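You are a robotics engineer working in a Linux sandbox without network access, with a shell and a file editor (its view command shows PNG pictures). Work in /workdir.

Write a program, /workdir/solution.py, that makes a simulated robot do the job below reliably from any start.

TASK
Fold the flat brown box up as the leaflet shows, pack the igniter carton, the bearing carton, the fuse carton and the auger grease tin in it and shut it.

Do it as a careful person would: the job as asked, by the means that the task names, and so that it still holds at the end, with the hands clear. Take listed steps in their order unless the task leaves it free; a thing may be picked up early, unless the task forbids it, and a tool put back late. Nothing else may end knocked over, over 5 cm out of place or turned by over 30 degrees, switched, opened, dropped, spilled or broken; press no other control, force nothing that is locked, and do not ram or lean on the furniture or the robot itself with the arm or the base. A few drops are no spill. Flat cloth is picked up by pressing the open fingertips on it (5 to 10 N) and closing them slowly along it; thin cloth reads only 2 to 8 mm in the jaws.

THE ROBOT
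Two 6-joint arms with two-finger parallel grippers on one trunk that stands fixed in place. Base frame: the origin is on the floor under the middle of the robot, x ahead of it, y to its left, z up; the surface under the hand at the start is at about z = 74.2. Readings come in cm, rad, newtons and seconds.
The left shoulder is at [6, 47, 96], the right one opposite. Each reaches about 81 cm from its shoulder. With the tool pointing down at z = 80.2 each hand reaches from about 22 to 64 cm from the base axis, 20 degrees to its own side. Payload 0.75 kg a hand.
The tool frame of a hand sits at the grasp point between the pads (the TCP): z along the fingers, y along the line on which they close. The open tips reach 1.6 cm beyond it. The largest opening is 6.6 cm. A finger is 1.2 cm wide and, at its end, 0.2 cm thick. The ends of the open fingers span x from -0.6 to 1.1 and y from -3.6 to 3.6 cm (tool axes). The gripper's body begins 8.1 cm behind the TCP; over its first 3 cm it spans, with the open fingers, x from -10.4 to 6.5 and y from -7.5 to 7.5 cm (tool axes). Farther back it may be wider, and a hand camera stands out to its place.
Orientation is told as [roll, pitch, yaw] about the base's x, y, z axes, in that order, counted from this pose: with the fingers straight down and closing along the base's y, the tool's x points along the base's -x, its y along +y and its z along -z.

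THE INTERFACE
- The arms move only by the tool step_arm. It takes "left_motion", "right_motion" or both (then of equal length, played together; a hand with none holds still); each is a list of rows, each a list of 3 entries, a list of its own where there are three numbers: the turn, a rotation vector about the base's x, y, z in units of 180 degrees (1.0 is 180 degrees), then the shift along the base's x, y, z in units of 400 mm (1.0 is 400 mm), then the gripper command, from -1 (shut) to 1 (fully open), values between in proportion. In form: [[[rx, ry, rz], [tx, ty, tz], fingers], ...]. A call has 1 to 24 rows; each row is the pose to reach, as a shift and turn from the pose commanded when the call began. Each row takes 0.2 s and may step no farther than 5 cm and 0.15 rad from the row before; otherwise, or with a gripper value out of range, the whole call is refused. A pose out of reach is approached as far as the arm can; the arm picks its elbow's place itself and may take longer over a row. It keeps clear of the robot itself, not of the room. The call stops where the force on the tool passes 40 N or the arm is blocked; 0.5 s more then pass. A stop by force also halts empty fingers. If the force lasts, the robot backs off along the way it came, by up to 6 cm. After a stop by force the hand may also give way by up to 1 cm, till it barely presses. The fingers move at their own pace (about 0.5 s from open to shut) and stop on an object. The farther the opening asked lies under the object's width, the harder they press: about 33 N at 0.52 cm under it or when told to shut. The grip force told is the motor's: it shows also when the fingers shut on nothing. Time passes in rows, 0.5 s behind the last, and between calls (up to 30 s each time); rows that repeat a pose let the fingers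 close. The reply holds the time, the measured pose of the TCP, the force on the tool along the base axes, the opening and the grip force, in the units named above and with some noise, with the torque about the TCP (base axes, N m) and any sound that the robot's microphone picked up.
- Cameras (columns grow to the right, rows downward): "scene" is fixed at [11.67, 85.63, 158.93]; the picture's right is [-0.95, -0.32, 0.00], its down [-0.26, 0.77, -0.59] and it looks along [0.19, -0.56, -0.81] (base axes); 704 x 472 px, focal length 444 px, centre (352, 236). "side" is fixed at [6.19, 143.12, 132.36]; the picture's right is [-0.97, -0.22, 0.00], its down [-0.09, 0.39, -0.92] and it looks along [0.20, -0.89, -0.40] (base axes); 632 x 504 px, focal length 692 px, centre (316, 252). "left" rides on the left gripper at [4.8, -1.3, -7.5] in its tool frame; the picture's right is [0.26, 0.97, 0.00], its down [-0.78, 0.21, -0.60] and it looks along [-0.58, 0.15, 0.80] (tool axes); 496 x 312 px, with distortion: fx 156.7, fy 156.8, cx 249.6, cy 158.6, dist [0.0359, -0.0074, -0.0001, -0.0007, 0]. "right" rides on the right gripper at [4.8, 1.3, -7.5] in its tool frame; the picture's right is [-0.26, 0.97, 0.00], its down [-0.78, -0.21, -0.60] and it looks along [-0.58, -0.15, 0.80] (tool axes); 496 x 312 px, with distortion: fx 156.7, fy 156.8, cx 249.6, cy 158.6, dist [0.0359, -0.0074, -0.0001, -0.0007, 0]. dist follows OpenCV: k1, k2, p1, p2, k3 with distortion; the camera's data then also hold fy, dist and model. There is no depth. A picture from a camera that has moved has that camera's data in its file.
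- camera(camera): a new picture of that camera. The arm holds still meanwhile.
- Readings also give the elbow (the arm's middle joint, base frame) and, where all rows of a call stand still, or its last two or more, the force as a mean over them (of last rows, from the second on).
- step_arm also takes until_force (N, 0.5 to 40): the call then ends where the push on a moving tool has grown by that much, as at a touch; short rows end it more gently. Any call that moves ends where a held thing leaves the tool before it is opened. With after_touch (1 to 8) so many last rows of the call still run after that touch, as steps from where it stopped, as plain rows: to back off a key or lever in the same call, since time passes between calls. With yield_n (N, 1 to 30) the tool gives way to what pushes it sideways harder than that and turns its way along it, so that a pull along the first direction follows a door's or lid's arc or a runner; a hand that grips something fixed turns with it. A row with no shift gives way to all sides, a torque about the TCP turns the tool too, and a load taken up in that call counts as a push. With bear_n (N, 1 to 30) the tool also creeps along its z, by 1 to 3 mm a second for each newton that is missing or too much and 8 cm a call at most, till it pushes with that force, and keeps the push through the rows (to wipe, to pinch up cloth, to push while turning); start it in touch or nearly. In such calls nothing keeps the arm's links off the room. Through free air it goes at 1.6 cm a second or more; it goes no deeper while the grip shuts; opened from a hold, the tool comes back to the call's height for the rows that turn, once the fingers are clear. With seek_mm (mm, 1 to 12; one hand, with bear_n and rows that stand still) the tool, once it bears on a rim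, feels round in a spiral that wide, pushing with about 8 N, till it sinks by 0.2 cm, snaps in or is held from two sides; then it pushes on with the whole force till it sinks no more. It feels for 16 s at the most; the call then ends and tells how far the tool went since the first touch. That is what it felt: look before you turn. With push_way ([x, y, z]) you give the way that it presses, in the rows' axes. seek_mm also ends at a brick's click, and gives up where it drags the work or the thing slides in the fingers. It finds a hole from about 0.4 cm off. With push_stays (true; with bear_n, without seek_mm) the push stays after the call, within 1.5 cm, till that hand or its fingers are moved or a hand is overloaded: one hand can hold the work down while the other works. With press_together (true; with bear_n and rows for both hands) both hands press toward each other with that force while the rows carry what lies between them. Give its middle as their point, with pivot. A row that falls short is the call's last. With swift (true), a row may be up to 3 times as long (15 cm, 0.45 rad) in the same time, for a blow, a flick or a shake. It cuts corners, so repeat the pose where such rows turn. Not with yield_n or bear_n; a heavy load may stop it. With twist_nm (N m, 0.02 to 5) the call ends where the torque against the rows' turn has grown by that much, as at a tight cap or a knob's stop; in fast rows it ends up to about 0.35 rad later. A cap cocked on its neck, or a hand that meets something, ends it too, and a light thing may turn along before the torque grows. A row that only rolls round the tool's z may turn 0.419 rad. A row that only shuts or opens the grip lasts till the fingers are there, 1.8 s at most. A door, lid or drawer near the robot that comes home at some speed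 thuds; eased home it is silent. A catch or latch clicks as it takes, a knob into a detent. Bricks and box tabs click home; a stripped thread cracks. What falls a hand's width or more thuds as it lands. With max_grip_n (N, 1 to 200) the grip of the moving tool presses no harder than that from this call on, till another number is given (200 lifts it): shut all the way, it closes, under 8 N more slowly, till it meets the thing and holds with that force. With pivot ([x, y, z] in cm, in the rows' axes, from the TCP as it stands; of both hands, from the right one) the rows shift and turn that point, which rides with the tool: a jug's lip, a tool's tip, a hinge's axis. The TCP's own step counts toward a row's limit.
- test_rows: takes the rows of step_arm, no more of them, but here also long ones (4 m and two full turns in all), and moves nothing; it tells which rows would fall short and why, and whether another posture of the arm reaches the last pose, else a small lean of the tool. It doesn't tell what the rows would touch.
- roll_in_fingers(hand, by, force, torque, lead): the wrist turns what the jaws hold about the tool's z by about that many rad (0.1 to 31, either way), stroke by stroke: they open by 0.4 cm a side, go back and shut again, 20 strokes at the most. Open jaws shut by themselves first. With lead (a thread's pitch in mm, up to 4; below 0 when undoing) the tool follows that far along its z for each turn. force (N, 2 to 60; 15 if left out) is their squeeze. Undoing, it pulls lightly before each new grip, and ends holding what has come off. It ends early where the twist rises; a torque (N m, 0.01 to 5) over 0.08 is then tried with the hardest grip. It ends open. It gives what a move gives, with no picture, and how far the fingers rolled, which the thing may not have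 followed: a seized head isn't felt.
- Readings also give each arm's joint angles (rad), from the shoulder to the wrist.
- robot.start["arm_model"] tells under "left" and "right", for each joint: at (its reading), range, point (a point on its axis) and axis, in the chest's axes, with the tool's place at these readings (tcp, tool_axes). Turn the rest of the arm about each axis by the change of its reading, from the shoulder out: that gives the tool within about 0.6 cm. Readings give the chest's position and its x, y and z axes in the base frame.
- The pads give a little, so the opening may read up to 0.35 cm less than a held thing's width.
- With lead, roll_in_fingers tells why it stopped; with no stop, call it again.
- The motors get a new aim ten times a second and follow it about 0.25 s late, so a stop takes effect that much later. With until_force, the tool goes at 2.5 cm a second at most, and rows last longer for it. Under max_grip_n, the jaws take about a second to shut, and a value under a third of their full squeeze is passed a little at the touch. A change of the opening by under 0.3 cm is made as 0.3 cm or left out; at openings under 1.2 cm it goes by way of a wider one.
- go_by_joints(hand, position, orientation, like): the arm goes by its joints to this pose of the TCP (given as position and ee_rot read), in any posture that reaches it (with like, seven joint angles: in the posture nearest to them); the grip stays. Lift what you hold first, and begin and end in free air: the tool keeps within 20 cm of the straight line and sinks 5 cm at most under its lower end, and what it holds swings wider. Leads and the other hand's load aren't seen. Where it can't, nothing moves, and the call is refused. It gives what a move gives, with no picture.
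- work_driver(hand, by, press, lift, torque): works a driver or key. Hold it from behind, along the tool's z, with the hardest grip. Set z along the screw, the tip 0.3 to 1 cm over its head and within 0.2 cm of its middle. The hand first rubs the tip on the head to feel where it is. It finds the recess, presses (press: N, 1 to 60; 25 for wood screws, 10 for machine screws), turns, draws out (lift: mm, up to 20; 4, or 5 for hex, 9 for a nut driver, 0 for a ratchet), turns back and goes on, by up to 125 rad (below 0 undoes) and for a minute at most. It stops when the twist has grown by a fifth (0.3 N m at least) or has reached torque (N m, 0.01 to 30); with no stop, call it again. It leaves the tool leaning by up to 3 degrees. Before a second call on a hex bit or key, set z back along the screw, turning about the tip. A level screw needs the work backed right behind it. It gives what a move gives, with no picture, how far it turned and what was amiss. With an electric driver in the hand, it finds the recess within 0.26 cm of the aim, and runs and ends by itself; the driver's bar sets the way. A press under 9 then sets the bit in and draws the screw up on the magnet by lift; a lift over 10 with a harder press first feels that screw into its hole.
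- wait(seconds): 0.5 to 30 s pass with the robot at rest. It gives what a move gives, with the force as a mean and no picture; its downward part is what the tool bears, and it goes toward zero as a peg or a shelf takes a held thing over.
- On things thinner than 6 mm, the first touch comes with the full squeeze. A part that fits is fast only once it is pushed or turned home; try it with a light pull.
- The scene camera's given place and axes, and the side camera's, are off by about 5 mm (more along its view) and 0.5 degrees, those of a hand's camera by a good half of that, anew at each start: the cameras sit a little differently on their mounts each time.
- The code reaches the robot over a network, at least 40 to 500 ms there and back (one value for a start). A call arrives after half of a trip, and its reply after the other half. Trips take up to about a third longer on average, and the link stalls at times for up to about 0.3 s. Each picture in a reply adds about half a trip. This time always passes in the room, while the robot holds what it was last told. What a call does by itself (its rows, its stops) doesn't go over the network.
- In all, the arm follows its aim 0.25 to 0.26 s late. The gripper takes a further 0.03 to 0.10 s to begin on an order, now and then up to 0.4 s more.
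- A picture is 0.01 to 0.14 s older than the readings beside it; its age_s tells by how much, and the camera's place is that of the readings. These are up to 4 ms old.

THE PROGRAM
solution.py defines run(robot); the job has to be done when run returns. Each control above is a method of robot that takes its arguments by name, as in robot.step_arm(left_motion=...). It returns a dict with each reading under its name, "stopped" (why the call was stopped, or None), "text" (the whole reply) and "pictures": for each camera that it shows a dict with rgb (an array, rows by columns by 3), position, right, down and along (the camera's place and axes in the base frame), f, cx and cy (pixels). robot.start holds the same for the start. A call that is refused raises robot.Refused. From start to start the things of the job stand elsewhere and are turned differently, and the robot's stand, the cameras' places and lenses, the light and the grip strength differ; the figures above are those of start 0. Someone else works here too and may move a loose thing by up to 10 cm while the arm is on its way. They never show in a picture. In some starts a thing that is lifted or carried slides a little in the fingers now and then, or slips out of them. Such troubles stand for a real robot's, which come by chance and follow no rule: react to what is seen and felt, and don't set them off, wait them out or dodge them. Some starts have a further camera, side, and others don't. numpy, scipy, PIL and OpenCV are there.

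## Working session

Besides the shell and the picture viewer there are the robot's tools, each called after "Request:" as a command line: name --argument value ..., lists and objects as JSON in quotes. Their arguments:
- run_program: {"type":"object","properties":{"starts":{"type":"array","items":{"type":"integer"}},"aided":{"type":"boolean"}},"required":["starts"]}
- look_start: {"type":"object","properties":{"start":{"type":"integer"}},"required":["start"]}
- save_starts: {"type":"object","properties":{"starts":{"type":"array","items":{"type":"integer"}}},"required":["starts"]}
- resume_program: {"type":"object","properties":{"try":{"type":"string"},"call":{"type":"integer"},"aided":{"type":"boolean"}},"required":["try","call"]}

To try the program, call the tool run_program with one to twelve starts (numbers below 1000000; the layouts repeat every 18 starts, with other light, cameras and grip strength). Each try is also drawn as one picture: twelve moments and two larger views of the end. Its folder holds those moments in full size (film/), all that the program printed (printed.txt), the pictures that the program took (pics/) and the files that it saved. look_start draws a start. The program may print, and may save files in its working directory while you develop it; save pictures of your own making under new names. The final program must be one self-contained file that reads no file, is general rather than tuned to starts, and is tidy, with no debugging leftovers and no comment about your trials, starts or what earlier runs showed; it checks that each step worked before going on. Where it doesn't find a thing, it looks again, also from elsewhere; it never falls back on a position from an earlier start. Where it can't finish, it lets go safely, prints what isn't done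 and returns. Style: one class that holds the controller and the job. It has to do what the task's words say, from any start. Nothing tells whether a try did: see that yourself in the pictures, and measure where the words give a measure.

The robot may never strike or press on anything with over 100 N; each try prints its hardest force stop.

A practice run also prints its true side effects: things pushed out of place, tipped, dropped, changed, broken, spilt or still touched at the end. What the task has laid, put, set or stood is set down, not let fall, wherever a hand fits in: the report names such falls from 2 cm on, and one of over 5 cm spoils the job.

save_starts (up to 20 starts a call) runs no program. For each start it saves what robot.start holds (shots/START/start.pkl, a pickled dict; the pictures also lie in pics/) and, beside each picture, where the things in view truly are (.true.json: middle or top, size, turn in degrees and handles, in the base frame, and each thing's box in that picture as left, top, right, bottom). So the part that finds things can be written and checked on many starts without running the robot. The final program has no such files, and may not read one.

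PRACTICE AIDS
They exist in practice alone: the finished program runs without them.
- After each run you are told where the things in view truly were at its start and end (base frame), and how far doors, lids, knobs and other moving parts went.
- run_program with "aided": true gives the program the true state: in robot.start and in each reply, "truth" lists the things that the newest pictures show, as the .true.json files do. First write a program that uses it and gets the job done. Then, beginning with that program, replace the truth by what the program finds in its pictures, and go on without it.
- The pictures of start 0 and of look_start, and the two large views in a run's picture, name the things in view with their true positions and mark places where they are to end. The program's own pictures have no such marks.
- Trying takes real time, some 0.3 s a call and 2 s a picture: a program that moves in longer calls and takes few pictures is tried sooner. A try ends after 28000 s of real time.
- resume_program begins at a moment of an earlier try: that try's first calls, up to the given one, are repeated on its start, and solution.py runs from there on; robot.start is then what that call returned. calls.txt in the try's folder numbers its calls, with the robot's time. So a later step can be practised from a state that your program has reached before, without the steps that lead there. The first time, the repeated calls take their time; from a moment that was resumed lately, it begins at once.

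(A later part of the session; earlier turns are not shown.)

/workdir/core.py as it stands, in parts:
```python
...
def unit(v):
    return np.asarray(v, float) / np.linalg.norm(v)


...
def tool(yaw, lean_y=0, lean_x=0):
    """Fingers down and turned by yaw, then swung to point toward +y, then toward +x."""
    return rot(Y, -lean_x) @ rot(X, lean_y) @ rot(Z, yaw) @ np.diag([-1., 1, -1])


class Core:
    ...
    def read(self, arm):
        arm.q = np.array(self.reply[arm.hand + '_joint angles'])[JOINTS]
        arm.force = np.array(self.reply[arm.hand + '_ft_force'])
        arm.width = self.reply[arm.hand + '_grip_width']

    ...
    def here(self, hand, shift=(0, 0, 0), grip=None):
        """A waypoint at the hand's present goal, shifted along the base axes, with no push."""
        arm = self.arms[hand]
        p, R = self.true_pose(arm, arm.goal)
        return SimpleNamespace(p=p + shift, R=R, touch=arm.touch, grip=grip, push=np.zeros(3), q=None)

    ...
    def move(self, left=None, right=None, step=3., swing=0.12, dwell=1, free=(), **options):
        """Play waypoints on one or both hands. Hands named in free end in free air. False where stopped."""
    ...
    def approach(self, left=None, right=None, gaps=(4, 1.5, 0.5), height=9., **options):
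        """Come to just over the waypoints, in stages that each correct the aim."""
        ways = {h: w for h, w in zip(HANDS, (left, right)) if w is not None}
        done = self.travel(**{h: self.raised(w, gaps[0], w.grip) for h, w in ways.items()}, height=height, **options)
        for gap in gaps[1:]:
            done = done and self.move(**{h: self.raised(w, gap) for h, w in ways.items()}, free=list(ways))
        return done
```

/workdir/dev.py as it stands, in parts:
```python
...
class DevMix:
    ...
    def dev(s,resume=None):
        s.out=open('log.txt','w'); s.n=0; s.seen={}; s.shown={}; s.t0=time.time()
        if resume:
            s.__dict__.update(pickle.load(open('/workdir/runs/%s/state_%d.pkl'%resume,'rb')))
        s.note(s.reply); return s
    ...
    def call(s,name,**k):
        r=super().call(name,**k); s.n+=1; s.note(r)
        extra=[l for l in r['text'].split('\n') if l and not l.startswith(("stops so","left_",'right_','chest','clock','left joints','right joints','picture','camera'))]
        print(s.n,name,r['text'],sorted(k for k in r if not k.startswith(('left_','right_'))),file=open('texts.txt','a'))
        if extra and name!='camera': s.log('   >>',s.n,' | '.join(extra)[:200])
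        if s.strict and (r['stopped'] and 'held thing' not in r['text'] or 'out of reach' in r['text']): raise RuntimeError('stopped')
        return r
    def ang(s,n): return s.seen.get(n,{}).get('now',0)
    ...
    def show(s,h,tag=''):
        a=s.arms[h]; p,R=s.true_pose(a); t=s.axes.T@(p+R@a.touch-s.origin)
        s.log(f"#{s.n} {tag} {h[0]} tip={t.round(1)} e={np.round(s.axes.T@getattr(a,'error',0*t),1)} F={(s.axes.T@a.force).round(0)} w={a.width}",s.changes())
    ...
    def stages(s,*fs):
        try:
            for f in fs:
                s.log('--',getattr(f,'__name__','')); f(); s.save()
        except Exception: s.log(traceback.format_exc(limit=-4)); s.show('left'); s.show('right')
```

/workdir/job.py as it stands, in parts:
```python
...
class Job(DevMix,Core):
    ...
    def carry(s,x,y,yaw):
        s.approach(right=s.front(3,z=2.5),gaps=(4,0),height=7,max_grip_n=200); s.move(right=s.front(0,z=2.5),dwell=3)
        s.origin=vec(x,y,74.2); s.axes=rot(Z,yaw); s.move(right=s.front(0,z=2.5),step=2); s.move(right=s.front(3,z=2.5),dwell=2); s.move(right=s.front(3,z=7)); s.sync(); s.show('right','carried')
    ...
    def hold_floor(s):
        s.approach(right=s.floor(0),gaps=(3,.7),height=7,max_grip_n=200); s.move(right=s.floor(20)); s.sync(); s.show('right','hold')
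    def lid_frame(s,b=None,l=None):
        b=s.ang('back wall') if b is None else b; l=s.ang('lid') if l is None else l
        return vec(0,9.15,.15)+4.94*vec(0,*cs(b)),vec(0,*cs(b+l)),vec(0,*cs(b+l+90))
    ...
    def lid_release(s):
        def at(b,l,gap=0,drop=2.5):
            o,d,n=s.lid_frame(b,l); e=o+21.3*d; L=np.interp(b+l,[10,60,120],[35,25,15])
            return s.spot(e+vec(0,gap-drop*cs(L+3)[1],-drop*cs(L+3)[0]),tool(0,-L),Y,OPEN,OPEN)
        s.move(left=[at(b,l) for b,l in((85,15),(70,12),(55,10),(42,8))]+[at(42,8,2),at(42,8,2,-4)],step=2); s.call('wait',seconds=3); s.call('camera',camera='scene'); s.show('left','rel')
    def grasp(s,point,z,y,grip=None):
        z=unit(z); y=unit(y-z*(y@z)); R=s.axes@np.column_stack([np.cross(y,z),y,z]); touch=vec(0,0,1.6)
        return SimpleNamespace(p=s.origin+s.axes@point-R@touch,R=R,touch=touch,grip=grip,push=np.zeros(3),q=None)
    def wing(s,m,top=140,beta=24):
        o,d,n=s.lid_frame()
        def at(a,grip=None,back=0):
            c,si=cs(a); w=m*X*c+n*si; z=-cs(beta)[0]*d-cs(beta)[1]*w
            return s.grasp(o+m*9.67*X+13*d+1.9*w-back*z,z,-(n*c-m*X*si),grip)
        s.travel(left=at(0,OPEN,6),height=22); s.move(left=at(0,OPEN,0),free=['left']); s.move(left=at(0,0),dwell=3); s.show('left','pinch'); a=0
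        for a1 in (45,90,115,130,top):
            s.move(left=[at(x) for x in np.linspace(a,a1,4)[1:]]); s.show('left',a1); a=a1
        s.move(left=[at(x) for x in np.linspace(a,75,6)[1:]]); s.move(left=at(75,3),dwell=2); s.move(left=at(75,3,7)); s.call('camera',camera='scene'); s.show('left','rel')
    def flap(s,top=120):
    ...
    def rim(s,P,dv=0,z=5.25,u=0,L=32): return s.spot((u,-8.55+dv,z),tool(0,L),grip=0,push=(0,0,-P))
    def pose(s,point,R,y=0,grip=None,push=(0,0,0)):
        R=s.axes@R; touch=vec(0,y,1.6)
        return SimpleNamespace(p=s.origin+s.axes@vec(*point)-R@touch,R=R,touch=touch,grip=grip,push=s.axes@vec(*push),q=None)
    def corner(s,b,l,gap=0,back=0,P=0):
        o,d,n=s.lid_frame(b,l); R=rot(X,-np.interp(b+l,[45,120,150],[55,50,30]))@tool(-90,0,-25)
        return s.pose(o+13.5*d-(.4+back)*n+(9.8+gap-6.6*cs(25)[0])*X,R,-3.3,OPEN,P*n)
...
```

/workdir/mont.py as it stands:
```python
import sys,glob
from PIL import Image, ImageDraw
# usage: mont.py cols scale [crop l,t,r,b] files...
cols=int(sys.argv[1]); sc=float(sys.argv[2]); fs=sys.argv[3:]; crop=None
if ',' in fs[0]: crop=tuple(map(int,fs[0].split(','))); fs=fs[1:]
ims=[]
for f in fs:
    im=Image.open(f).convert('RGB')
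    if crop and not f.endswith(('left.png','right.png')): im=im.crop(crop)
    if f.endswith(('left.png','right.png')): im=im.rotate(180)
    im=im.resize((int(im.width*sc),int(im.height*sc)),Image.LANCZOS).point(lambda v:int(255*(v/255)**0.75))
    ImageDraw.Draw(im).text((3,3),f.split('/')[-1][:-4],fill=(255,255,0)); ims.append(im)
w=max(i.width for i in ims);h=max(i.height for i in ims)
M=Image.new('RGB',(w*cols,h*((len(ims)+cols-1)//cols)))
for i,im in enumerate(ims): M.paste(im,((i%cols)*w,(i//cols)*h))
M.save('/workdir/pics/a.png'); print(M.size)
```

```bash
cd /workdir && R=$(ls -d runs/* | tail -1); cat $R/log.txt; python3 mont.py 3 1.8 200,100,440,310 $(ls $R/pics/*scene.png | tail -3)
```

```text
-- go
#263 carried r tip=[ 0.4 -8.7  6.8] e=[ 0.2  0.1 -0.2] F=[-0. -0. -3.] w=3.04 BW=27 FW=90 IW=100 LBE=86 LFE=90 LLW=72 LS=91 L=-8 LF=61 RBE=85 RFE=90 RLW=72 RS=90 WT=80 box=33.8,3,74.3/0/0
== saved 263  clock 554.8 real 16
-- close1
#268 rim r tip=[-0.2 -8.8  4.9] e=[-0.2 -0.2 -0.4] F=[ 0.  1. 17.] w=0.0 L=-9
#270 32 l tip=[ 6.4  2.5 16.8] e=[0.1 0.2 0. ] F=[-6.  6.  1.] w=6.58 L=30 RBE=90
#271 side r tip=[-14.1   4.8  13.8] e=[0.  0.1 0. ] F=[ 1. -4.  0.] w=0.0 BW=67 LBE=89 L=16 RBE=88 box=31.7,-5.6,74.4/-19/0
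== saved 271  clock 576.0 real 42
-- close2
Traceback (most recent call last):
  File "/workdir/dev.py", line 54, in stages
    s.log('--',getattr(f,'__name__','')); f(); s.save()
                                          ~^^
  File "/workdir/job.py", line 169, in close2
    s.move(left=s.corner(90,32),right=s.guide(90,32),step=.7); s.call('camera',camera='scene'); s.show('left','in'); s.show('right')
    ~~~~~~^^^^^^^^^^^^^^^^^^^^^^^^^^^^^^^^^^^^^^^^^^^^^^^^^^^
  File "/workdir/core.py", line 198, in move
    plan = self.plan(ways, step, swing)
  File "/workdir/core.py", line 183, in plan
    raise RuntimeError(f'the {h} hand cannot reach {end.p.round(1)} {np.degrees(self.last_q).round()}')
RuntimeError: the left hand cannot reach [39.6 -5.8 91. ] [ 40.  68.  19.  51.  97. -67.]

#271  l tip=[ 4.4 13.1 16.8] e=[0.  0.2 0. ] F=[-4.  1.  1.] w=6.58 
#271  r tip=[-14.1   4.8  13.8] e=[0.  0.1 0. ] F=[ 1. -4.  0.] w=0.0 
(1296, 378)
```

View /workdir/pics/a.png

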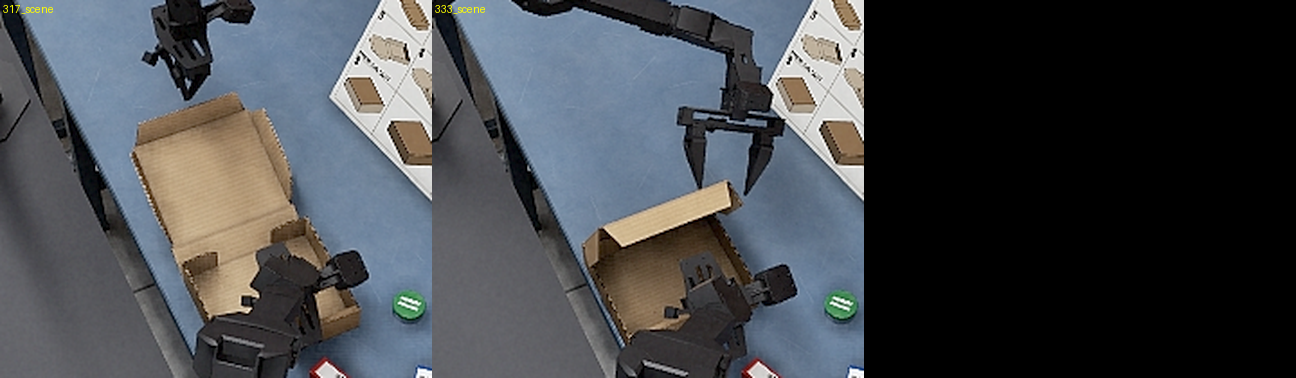

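```bash
cd /workdir && python3 - <<'E'
s=open('job.py').read()
s=s[:s.index("    def corner(s,b,l")]
s=s.replace("for a1 in (45,90,115,130,top):","for a1 in (top,):").replace("def wing(s,m,top=140,beta=24)","def wing(s,m,top=118,beta=22)").replace("for x in np.linspace(a,a1,4)[1:]]); s.show('left',a1); a=a1\n        s.move(left=[at(x) for x in np.linspace(a,75,6)[1:]]); s.move(left=at(75,3),dwell=2); s.move(left=at(75,3,7))","for x in np.linspace(a,a1,9)[1:]]); s.show('left',a1); a=a1\n        s.move(left=[at(x) for x in np.linspace(a,65,6)[1:]]); s.move(left=at(65,3),dwell=2); s.move(left=at(65,3,10))")
s+='''    def crush(s,m,last=1.0):
        o,d,n=s.lid_frame(); out=m*X
        def at(a,slack=0,back=0,grip=None):
            c,si=cs(a); B=(9.67+3.2*c+np.interp(a,[60,120,160],[.5,.5,0]))*out+(3.2*si+np.interp(a,[60,120],[-.2,.3]))*n
            A=6.7*out-np.interp(a,[60,150],[.6,.15])*n; y=unit(B-A); A=A-slack*y*.8; B=B+slack*y*.2
            return s.grasp(o+(13.3+back)*d+(A+B)/2,-d,-y,min(OPEN,np.linalg.norm(B-A)) if grip is None else grip)
        s.move(left=at(62,1.2,11),free=['left']); s.move(left=at(62,1.2),free=['left']); s.show('left','in'); a=62
        for a1 in (90,120,160):
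            s.move(left=[at(x) for x in np.linspace(a,a1,5)[1:]],step=1); s.show('left',a1); a=a1
        s.move(left=at(165,grip=last),dwell=3); s.show('left','end')
        s.move(left=[at(x) for x in (150,135,120,105,90)]+[at(80,1.5)]); s.move(left=at(80,1.5,11)); s.call('camera',camera='scene'); s.show('left','rel')
    def pusher(s,b,l,back=0,P=0):
        o,d,n=s.lid_frame(b,l); R=tool(-90,-np.interp(b+l,[45,120,170],[55,50,35]))
        return s.pose(o+np.interp(b+l,[100,150],[15,11])*d-(.6+back)*n,R,0,0,P*n)
    def close1(s):
        b,l=s.ang('back wall'),s.ang('lid')
        s.move(right=s.here('right',(0,0,7))); first=s.pusher(b,l,1); first.p=first.p+8*s.axes@Y
        s.approach(right=s.rim(0,L=35),left=first,gaps=(2,.5),height=16); s.move(right=s.rim(15,L=35)); s.show('right','rim')
        s.move(left=[s.pusher(*x) for x in ((b,l),(35,10),(50,12),(70,12),(88,14),(90,25),(90,32))],step=2); s.call('camera',camera='scene'); s.show('left',32)
    def close2(s):
        for l in (42,52,62,72,80,86):
            s.move(left=s.pusher(90,l,P=3),step=1); s.call('camera',camera='scene'); s.show('left',l)
'''
open('job.py','w').write(s)
E
cat > solution.py <<'E'
import sys; sys.path.insert(0,'/workdir')
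from job import *
def run(robot):
    s=Job(robot).dev(('044_start4',197))
    if hasattr(s,'dry'): s.seen['back wall']['now']=34; s.seen['lid']['now']=8
    def go(): s.lid_release(); s.carry(36,0,0); s.hold_floor(); s.call('camera',camera='scene'); s.show('left')
    s.stages(go,lambda:s.wing(1),lambda:s.crush(1),lambda:s.wing(-1),lambda:s.crush(-1),s.flap,s.close1)
E
python3 dry.py | cut -c1-250
```

```text
-- go
== ok, clock 19 {'left': 'j2<37 j3>48 j5>59 |j4|<28 |j6|<53', 'right': 'j2<42 j3>76 j5>36 |j4|<25 |j6|<48'} 
-- <lambda>
== ok, clock 36 {'left': 'j2<43 j3>62 j5>39 |j4|<46 |j6|<111'} 
-- <lambda>
== ok, clock 52 {'left': 'j2<25 j3>77 j5>55 |j4|<61 |j6|<50'} 
-- <lambda>
== ok, clock 69 {'left': 'j2<12 j3>103 j5>10 |j4|<142 |j6|<122'} 
-- <lambda>
== ok, clock 86 {'left': 'j2<4 j3>140 j5>45 |j4|<75 |j6|<94'} 
-- flap
== ok, clock 102 {'left': 'j2<40 j3>86 j5>53 |j4|<58 |j6|<67'} 
-- close1
== ok, clock 118 {'right': 'j2<39 j3>79 j5>31 |j4|<62 |j6|<42', 'left': 'j2<21 j3>93 j5>38 |j4|<71 |j6|<136'} 
```

Request:
resume_program --try "044_start4" --call 197 --aided true

```text
start 4: the program ran to its end; ended at 493 s after 32 calls; force stops 0; side effects: spares box is still touched; picture: runs/049_start4/film.png
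truly, at the start (base frame, cm): flat brown box middle [36.3, 9.4, 74.3], turned 3.0 degrees; igniter carton middle [39.6, -16.9, 75.3], turned -72.0 degrees; flat brown box inside top [36.3, 9.5, 74.5], turned 3.0 degrees; bearing carton middle [51.0, -24.7, 75.2], turned 140.0 degrees; fuse carton middle [36.7, -28.7, 75.2], turned -78.0 degrees; auger grease tin middle [53.1, -12.3, 75.3], turned -42.0 degrees; flat brown box front wall middle [37.0, -2.2, 74.3], turned to -0.0 degrees (shut 90.0, open 0.0); flat brown box left side middle [23.7, 8.6, 74.3], turned to 0.0 degrees (shut 90.0, open 0.0); flat brown box wall top middle [37.2, -5.0, 74.3], turned to -0.0 degrees (shut 90.0, open 0.0); flat brown box left front ear middle [24.5, -3.1, 74.3], turned to -0.0 degrees (shut 90.0, open 0.0); flat brown box back wall middle [35.7, 21.0, 74.3], turned to -0.0 degrees (shut 90.0, open 0.0); flat brown box right side middle [48.9, 10.1, 74.3], turned to 0.0 degrees (shut 90.0, open 0.0); flat brown box inner wall middle [37.4, -7.8, 74.3], turned to 0.0 degrees (shut 90.0, open 0.0); flat brown box right front ear middle [49.6, -1.6, 74.3], turned to -0.0 degrees (shut 90.0, open 0.0); flat brown box left back ear middle [23.1, 20.2, 74.3], turned to 0.0 degrees (shut 90.0, open 0.0); flat brown box right back ear middle [48.2, 21.7, 74.3], turned to 0.0 degrees (shut 90.0, open 0.0)
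truly, at the end (base frame, cm): flat brown box middle [36.1, -0.2, 74.3], turned -3.0 degrees; igniter carton middle [39.8, -20.5, 75.3], turned -69.0 degrees; flat brown box inside top [36.1, -0.1, 74.5], turned -3.0 degrees; bearing carton middle [51.0, -24.7, 75.2], turned 140.0 degrees; fuse carton middle [36.7, -28.7, 75.2], turned -78.0 degrees; auger grease tin middle [54.7, -12.2, 75.3], turned -49.0 degrees; flat brown box inner wall middle [35.6, -8.7, 77.0], turned to 99.1 degrees (shut 90.0, open 0.0); flat brown box front wall middle [35.6, -9.4, 76.8], turned to 89.5 degrees (shut 90.0, open 0.0); flat brown box wall top middle [35.6, -9.1, 79.3], turned to 80.0 degrees (shut 90.0, open 0.0); flat brown box right side middle [46.2, -0.8, 76.8], turned to 89.9 degrees (shut 90.0, open 0.0); flat brown box left side middle [26.0, 0.3, 76.8], turned to 91.1 degrees (shut 90.0, open 0.0); flat brown box right back ear middle [44.0, 8.4, 76.8], turned to 85.0 degrees (shut 90.0, open 0.0); flat brown box left back ear middle [29.2, 9.2, 76.7], turned to 86.5 degrees (shut 90.0, open 0.0); flat brown box back wall middle [36.7, 11.4, 74.6], turned to 6.3 degrees (shut 90.0, open 0.0); flat brown box left lid wing middle [25.7, 22.8, 78.1], turned to 0.0 degrees (shut 90.0, open 0.0); flat brown box lid flap middle [37.8, 30.3, 83.0], turned to 59.6 degrees (shut 90.0, open 0.0)
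truly, parts that move: flat brown box front wall turns from 90 (shut) to 0 (open) degrees: -0 at the start, -0 to 89.6 on the way, 89.5 at the end; flat brown box left side turns from 90 (shut) to 0 (open) degrees: 0 at the start, 0 to 91.1 on the way, 91.1 at the end; flat brown box wall top turns from 90 (shut) to 0 (open) degrees: -0 at the start, -0 to 80.4 on the way, 80 at the end; flat brown box left front ear turns from 90 (shut) to 0 (open) degrees: -0 at the start, -0 to -0 on the way, -0 at the end; flat brown box back wall turns from 90 (shut) to 0 (open) degrees: -0 at the start, -0 to 90.5 on the way, 6.3 at the end; flat brown box right side turns from 90 (shut) to 0 (open) degrees: 0 at the start, 0 to 89.9 on the way, 89.9 at the end; flat brown box inner wall turns from 90 (shut) to 0 (open) degrees: 0 at the start, 0 to 100 on the way, 99.1 at the end; flat brown box right front ear turns from 90 (shut) to 0 (open) degrees: -0 at the start, -0 to -0 on the way, -0 at the end
```

```bash
cd /workdir && R=$(ls -d runs/* | tail -1); cat $R/log.txt
```

```text
-- go
#200 rel l tip=[-0.1 30.6 23.2] e=[-0.2 -0.  -0.2] F=[-0. -0. -2.] w=6.59 BW=36 FW=90 IW=99 LBE=87 LFE=90 LS=91 L=9 LF=2 RBE=86 RFE=90 RS=90 WT=80 box=38.9,0.9,74.3/-1/0
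#206 carried r tip=[ 0.  -8.9  6.8] e=[-0.2 -0.  -0.2] F=[ 0. -0. -3.] w=3.04 BW=34 L=8 LF=1 RBE=85 box=35.9,0.1,74.3/-1/0
#209 hold r tip=[-0.2 -2.4 -0.1] e=[-0.2 -0.4 -0.4] F=[-2. -5. 24.] w=0.0 
#210  l tip=[ 3.2 31.4 23.6] e=[-0.2 -0.  -0.2] F=[ 1.  0. -1.] w=6.59 
== saved 210  clock None real 31
-- <lambda>
#213 pinch l tip=[11.4 22.8 11.6] e=[-0.1 -0.1 -0.1] F=[-9.  1.  0.] w=0.2 RBE=86
#215 118 l tip=[ 8.8 21.8 12.7] e=[-0.   0.1 -0.2] F=[4. 0. 1.] w=0.2 L=6 RBE=85 RLW=116
#219 rel l tip=[12.1 26.3 21.5] e=[ 0.1  0.1 -0.2] F=[-1.  1. -3.] w=2.98 BW=36 L=5 RBE=86 RLW=61
== saved 219  clock None real 66
-- <lambda>
#221 in l tip=[ 9.4 22.6 12.9] e=[ 0.5 -0.   0.5] F=[-1.  1.  1.] w=6.58 LBE=86 L=15 LF=81 RBE=85 box=36.1,-0.2,74.3/-3/0
#222 90 l tip=[ 8.6 22.1 12.8] e=[ 0.2 -0.1 -0.1] F=[ 6. -0. -2.] w=5.12 LF=60
#223 120 l tip=[ 7.8 22.1 12.8] e=[ 0.1 -0.1 -0. ] F=[ 5. -1. -2.] w=3.82 
#224 160 l tip=[ 6.7 22.7 12.3] e=[ 0. -0.  0.] F=[ 4. -1. -2.] w=1.5 
#225 end l tip=[ 6.7 22.7 12.3] e=[ 0.1 -0.1  0.1] F=[ 2. -0. -1.] w=0.99 
#228 rel l tip=[ 8.3 30.5 19.6] e=[-0.1 -0.2 -0.3] F=[-1.  1. -4.] w=6.59 BW=6
== saved 228  clock None real 95
-- <lambda>
   >> 229 left hand out of reach, approached as far as the arm can: row 15 (row 15: the arm would meet the robot's body; short by 3.1 cm and 0.017 rad)
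Traceback (most recent call last):
  File "/workdir/core.py", line 268, in travel
    return self.move(**ways, step=4, free=list(ways), **options)
           ~~~~~~~~~^^^^^^^^^^^^^^^^^^^^^^^^^^^^^^^^^^^^^^^^^^^^
  File "/workdir/core.py", line 202, in move
    if not self.play([dict(zip(ways, row)) for row in zip(*aims)], options):
           ~~~~~~~~~^^^^^^^^^^^^^^^^^^^^^^^^^^^^^^^^^^^^^^^^^^^^^^^^^^^^^^^
  File "/workdir/core.py", line 231, in play
    self.call('step_arm', **motions, **options)
    ~~~~~~~~~^^^^^^^^^^^^^^^^^^^^^^^^^^^^^^^^^^
  File "/workdir/dev.py", line 22, in call
    if s.strict and (r['stopped'] and 'held thing' not in r['text'] or 'out of reach' in r['text']): raise RuntimeError('stopped')
                                                                                                     ^^^^^^^^^^^^^^^^^^^^^^^^^^^^^
RuntimeError: stopped

#229  l tip=[-13.4  31.6  14.2] e=[-0.1 -0.2 -0.3] F=[ 3. -0.  2.] w=6.59 
#229  r tip=[-0.  -2.5 -0.1] e=[-0.2 -0.4 -0.4] F=[-1. -5. 21.] w=0.0 
```

```bash
cd /workdir && ls && wc -l core.py dev.py job.py dry.py solution.py && cat core.py
```

```text
__pycache__
cal0.py
core.py
ctl.py
dev.py
dry.py
exp.py
fits.pkl
geo.py
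job.py
lib.py
mont.py
pics
plot.py
runs
shots
solution.py
start0
summ.py
sysid.py
t.py
vis0.py
  276 core.py
   55 dev.py
  177 job.py
   44 dry.py
    7 solution.py
  559 total
import re
from types import SimpleNamespace

import cv2
import numpy as np

HANDS = ('left', 'right')
X, Y, Z = np.eye(3)
JOINTS = [0, 1, 3, 4, 5, 6]
STIFFNESS = np.array([180., 280, 280, 60, 110, 20])
OPEN = 6.6


def vec(*a):
    return np.array(a, float)


def unit(v):
    return np.asarray(v, float) / np.linalg.norm(v)


def turn(rotvec):
    return cv2.Rodrigues(np.asarray(rotvec, float))[0]


def rotvec(R):
    return cv2.Rodrigues(R)[0].ravel()


def rot(axis, degrees):
    return turn(unit(axis) * np.radians(degrees))


def cs(degrees):
    return np.cos(np.radians(degrees)), np.sin(np.radians(degrees))


def tool(yaw, lean_y=0, lean_x=0):
    """Fingers down and turned by yaw, then swung to point toward +y, then toward +x."""
    return rot(Y, -lean_x) @ rot(X, lean_y) @ rot(Z, yaw) @ np.diag([-1., 1, -1])


class Core:
    carrying = False
    def __init__(self, robot):
        self.robot = robot
        self.reply = robot.start
        self.arms = {h: self.new_arm(h) for h in HANDS}
        self.origin, self.axes = vec(35, 10, 74.2), np.eye(3)

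    def log(self, *a):
        pass

    # ---------------------------------------------------------------- arm model
    def new_arm(self, hand):
        model = self.robot.start['arm_model'][hand]
        chest = np.array(self.robot.start['chest position'])
        u, _, vt = np.linalg.svd(np.array(model['tool_axes']).T)
        arm = SimpleNamespace(
            hand=hand, zero=np.array(model['at'])[JOINTS], limits=np.array(model['range'])[JOINTS],
            points=np.array(model['point'])[JOINTS] + chest, axes=np.array([unit(model['axis'][j]) for j in JOINTS]),
            tcp=np.array(model['tcp']) + chest, tool=u @ vt, offset=np.zeros(6), shift=np.zeros(3),
            slack=np.zeros(6), bias=np.zeros(6), push=np.zeros(3), touch=np.zeros(3), grip=OPEN,
            doubt=np.diag(np.r_[[.5] * 3, [.02] * 3, np.radians([.15, .5, .4, .2, .2, .2])] ** 2))
        self.read(arm)
        p, R = self.forward(arm, arm.q)[:2]
        arm.aim, arm.goal = (p + Z, R), arm.q
        return arm

    def read(self, arm):
        arm.q = np.array(self.reply[arm.hand + '_joint angles'])[JOINTS]
        arm.force = np.array(self.reply[arm.hand + '_ft_force'])
        arm.width = self.reply[arm.hand + '_grip_width']

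    def forward(self, arm, q):
        """Tool position, tool axes and Jacobian at these joint angles."""
        R, t, axes, points = np.eye(3), np.zeros(3), [], []
        for axis, point, angle in zip(arm.axes, arm.points, q - arm.zero):
            axes.append(R @ axis)
            points.append(R @ point + t)
            Q = turn(axis * angle)
            t, R = t + R @ (point - Q @ point), R @ Q
        p = R @ arm.tcp + t
        return p, R @ arm.tool, np.vstack([np.cross(axes, p - np.array(points)).T, np.array(axes).T])

    def inverse(self, arm, p, R, q):
        """Joint angles near q for a tool pose, and what is left of the error in cm."""
        weight = vec(1, 1, 1, 20, 20, 20)
        for _ in range(80):
            P, Q, J = self.forward(arm, q)
            error = weight * np.r_[p - P, rotvec(R @ Q.T)]
            if np.abs(error).max() < 2e-3:
                break
            J = J * weight[:, None]
            step = np.linalg.solve(J.T @ J + 0.05 * np.eye(6), J.T @ error)
            q = q + step * min(1, 0.3 / np.abs(step).max())
        return q, np.abs(error).max()

    def true_pose(self, arm, q=None):
        p, R, _ = self.forward(arm, (arm.q if q is None else q) + arm.offset)
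        return p + arm.shift, R

    def joints_for(self, arm, p, R, near=None):
        """Motor angles that put the real tool at a pose, or None where that is out of reach."""
        if near is None:
            wrist = p - 20 * R[:, 2] - arm.points[1]
            seed = vec(np.arctan2(wrist[1], wrist[0]) * np.sign(arm.axes[0, 2]), 0.5, 1.2, 0, 1.4, 0)
            twist = self.forward(arm, seed)[1].T @ R
            seed[5] = np.arctan2(twist[1, 0], twist[0, 0]) * np.sign(arm.axes[5] @ arm.tool[:, 2])
        else:
            seed = near + arm.offset
        q, error = self.inverse(arm, p - arm.shift, R, seed)
        q = q - arm.offset
        if near is None:
            q[5] = (q[5] + np.pi) % (2 * np.pi) - np.pi
        inside = np.all((q > arm.limits[:, 0] + 0.03) & (q < arm.limits[:, 1] - 0.03))
        self.last_q = q
        return q if inside and error < 0.05 and q[2] > 0.3 and q[4] > 0.12 else None

    def lag(self, arm, q):
        """How far the motors' aim has to lead the joints, for gravity and friction."""
        p, R, _ = self.forward(arm, q)
        out = [np.hypot(*(p - back * R[:, 2] - arm.points[1])[:2]) for back in (20, 11)]
        load = 2.75 * np.sin(q[1] + 0.197) + 0.043 * out[0] + 0.093 * out[1]
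        friction = vec(.15, .13 * load, .48, .18, .22, .17)
        return arm.bias + np.radians(vec(0, -.15 * load, -.3, 0, .1, 0) + arm.slack * friction)

    def learn(self, arm, moved):
        """Kalman update of the commanded pose and the joints' sag from a stop in free air."""
        aimed = self.inverse(arm, *arm.aim, arm.q)[0]
        _, R, J = self.forward(arm, aimed)
        J[3:] = R.T @ J[3:]
        H = np.hstack([-np.linalg.inv(J), np.eye(6)])
        noise = np.radians([.1, .25, .25, .2, .2, .2]) * np.where(moved, 1, [2, 6, 3, 2, 2, 2])
        P = arm.doubt + np.diag(np.r_[[.02] * 3, [.0005] * 3, np.radians([.05, .15, .15, .1, .1, .1])] ** 2)
        gain = P @ H.T @ np.linalg.inv(H @ P @ H.T + np.diag(noise ** 2))
        change = gain @ (aimed - arm.q - self.lag(arm, arm.q))
        arm.doubt = (np.eye(12) - gain @ H) @ P
        arm.aim = (arm.aim[0] + change[:3], arm.aim[1] @ turn(change[3:6]))
        arm.bias = arm.bias + change[6:]

    # ---------------------------------------------------------------- moving
    def spot(self, point, R, side=None, width=0., grip=None, push=(0, 0, 0)):
        """A waypoint in the box's frame: the lowest corner of a fingertip at point.

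        side names the finger by the direction in which it lies; push is the force it shall exert."""
        y = 0 if side is None else np.sign(R[:, 1] @ side) * width / 2
        touch = vec(-0.6 * np.clip(R[2, 0] * 10, -1, 1), y, 1.6)
        R = self.axes @ R
        return SimpleNamespace(p=self.origin + self.axes @ vec(*point) - R @ touch, R=R, touch=touch, grip=grip,
                               push=self.axes @ vec(*push), q=None)

    def here(self, hand, shift=(0, 0, 0), grip=None):
        """A waypoint at the hand's present goal, shifted along the base axes, with no push."""
        arm = self.arms[hand]
        p, R = self.true_pose(arm, arm.goal)
        return SimpleNamespace(p=p + shift, R=R, touch=arm.touch, grip=grip, push=np.zeros(3), q=None)

    def plan(self, ways, step, swing):
        """Joint angles, grip, push and contact point of each hand for each row."""
        rows = {h: [] for h in ways}
        state = {h: (self.arms[h].goal, self.arms[h].grip, self.arms[h].push, self.arms[h].touch) for h in ways}
        for i in range(max(map(len, ways.values()))):
            ends = {h: way[min(i, len(way) - 1)] for h, way in ways.items()}
            starts = {h: self.true_pose(self.arms[h], state[h][0]) for h in ways}
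            count = 1
            for h, end in ends.items():
                angle = np.linalg.norm(rotvec(end.R @ starts[h][1].T))
                if end.q is not None:
                    angle = max(angle, np.abs(end.q - state[h][0]).max())
                count = max(count, int(max(np.linalg.norm(end.p - starts[h][0]) / step, angle / swing)) + 1)
            for h, end in ends.items():
                (q0, grip, push, touch), (p, R) = state[h], starts[h]
                q, w = q0, rotvec(end.R @ R.T)
                for f in np.arange(1, count + 1) / count:
                    if end.q is not None:
                        q = q0 + f * (end.q - q0)
                    else:
                        Q = turn(w * f) @ R
                        tip = (1 - f) * (p + R @ end.touch) + f * (end.p + end.R @ end.touch)
                        q = self.joints_for(self.arms[h], tip - Q @ end.touch, Q, q)
                    if q is None:
                        raise RuntimeError(f'the {h} hand cannot reach {end.p.round(1)} {np.degrees(self.last_q).round()}')
                    rows[h].append((q, grip if end.grip is None else end.grip, push + f * (end.push - push), end.touch))
                state[h] = rows[h][-1]
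        return rows

    def aim_for(self, arm, q, grip, push, touch):
        arm.slack = np.clip(arm.slack + (q - arm.goal) / 0.002, -1, 1)
        arm.goal, arm.grip, arm.push, arm.touch = q, grip, push, touch
        _, R, J = self.forward(arm, q + arm.offset)
        torque = J.T @ np.r_[push, np.cross(R @ touch, push)] / 100
        return self.forward(arm, q + self.lag(arm, q) + torque / STIFFNESS)[:2] + (grip,)

    def move(self, left=None, right=None, step=3., swing=0.12, dwell=1, free=(), **options):
        """Play waypoints on one or both hands. Hands named in free end in free air. False where stopped."""
        ways = {h: w if isinstance(w, list) else [w] for h, w in zip(HANDS, (left, right)) if w is not None}
        plan = self.plan(ways, step, swing)
        arms = [self.arms[h] for h in ways]
        before = [arm.q for arm in arms]
        aims = [[self.aim_for(arm, *row) for row in plan[arm.hand] + plan[arm.hand][-1:] * dwell] for arm in arms]
        if not self.play([dict(zip(ways, row)) for row in zip(*aims)], options):
            for arm in self.arms.values():
                if arm.hand in ways or self.reply['stopped']:
                    arm.aim, arm.goal, arm.push = self.forward(arm, arm.q)[:2], arm.q, np.zeros(3)
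                    arm.doubt[:6, :6] += np.diag([1.] * 3 + [.001] * 3)
            return False
        for arm, q in zip(arms, before):
            arm.error = self.true_pose(arm)[0] - self.true_pose(arm, arm.goal)[0]
            if arm.hand in free:
                self.learn(arm, (np.abs(arm.slack) > 0.99) & ((arm.q - q) * arm.slack > 0.004))
                arm.goal = arm.q
        return True

    def play(self, aims, options):
        """Send aims to the motors. Card that merely shifts between the jaws doesn't end the motion."""
        while aims:
            rows, last = [], {h: self.arms[h].aim for h in aims[0]}
            for i, row in enumerate(aims):
                gaps = {h: (row[h][0] - p, rotvec(row[h][1] @ R.T)) for h, (p, R, *_) in last.items()}
                count = 1 + int(max(max(np.linalg.norm(d) / 4.9, np.linalg.norm(w) / 0.147) for d, w in gaps.values()))
                rows += [(i + int(f == 1), {h: (last[h][0] + f * d, turn(f * w) @ last[h][1], row[h][2])
                                            for h, (d, w) in gaps.items()}) for f in np.arange(1, count + 1) / count]
                last = row
            rows = rows[:24]
            motions = {}
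            for h in last:
                p0, R0 = self.arms[h].aim
                motions[h + '_motion'] = [[(rotvec(R @ R0.T) / np.pi).tolist(), ((p - p0) / 40).tolist(),
                                           float(np.clip(grip / 3.3 - 1, -1, 1))] for p, R, grip in (r[h] for _, r in rows)]
            self.call('step_arm', **motions, **options)
            slipped = re.search(r'stopped in row (\d+).*held thing left', self.reply['text'])
            if slipped and not self.carrying:
                idle = {h: (*arm.aim, arm.grip) for h, arm in self.arms.items()}
                aims = [{**idle, **row} for row in aims[max(0, rows[int(slipped[1]) - 1][0] - 1):]]
                for arm in self.arms.values():
                    arm.aim = self.forward(arm, arm.q)[:2]
                    arm.doubt[:6, :6] += np.diag([.05] * 3 + [.0001] * 3)
            elif self.reply['stopped'] or 'out of reach' in self.reply['text']:
                return False
            else:
                for h, (p, R, _) in rows[-1][1].items():
                    self.arms[h].aim = (p, R)
                aims = aims[rows[-1][0]:]
        return True

    def call(self, name, **arguments):
        self.reply = getattr(self.robot, name)(**arguments)
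        if 'left_joint angles' in self.reply:
            for arm in self.arms.values():
                self.read(arm)
        return self.reply

    def raised(self, way, rise, grip=None):
        return SimpleNamespace(**{**vars(way), 'p': way.p + rise * Z, 'push': np.zeros(3), 'grip': grip, 'q': None})

    def travel(self, left=None, right=None, height=9., **options):
        """Rise till the fingertips are height over the table, swing over and sink to the waypoints."""
        ways = {}
        for hand, way in zip(HANDS, (left, right)):
            if way is not None:
                now, level = self.here(hand), self.origin[2] + height + 1.6
                over = self.raised(way, max(0, level - way.p[2]), way.grip)
                over.q = self.joints_for(self.arms[hand], over.p, over.R)
                if over.q is None:
                    raise RuntimeError(f'the {hand} hand cannot reach {over.p.round(1)} {np.degrees(self.last_q).round()}')
                ways[hand] = [self.raised(now, max(0, level - now.p[2])), over, way]
        return self.move(**ways, step=4, free=list(ways), **options)

    def approach(self, left=None, right=None, gaps=(4, 1.5, 0.5), height=9., **options):
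        """Come to just over the waypoints, in stages that each correct the aim."""
        ways = {h: w for h, w in zip(HANDS, (left, right)) if w is not None}
        done = self.travel(**{h: self.raised(w, gaps[0], w.grip) for h, w in ways.items()}, height=height, **options)
        for gap in gaps[1:]:
            done = done and self.move(**{h: self.raised(w, gap) for h, w in ways.items()}, free=list(ways))
        return done
```

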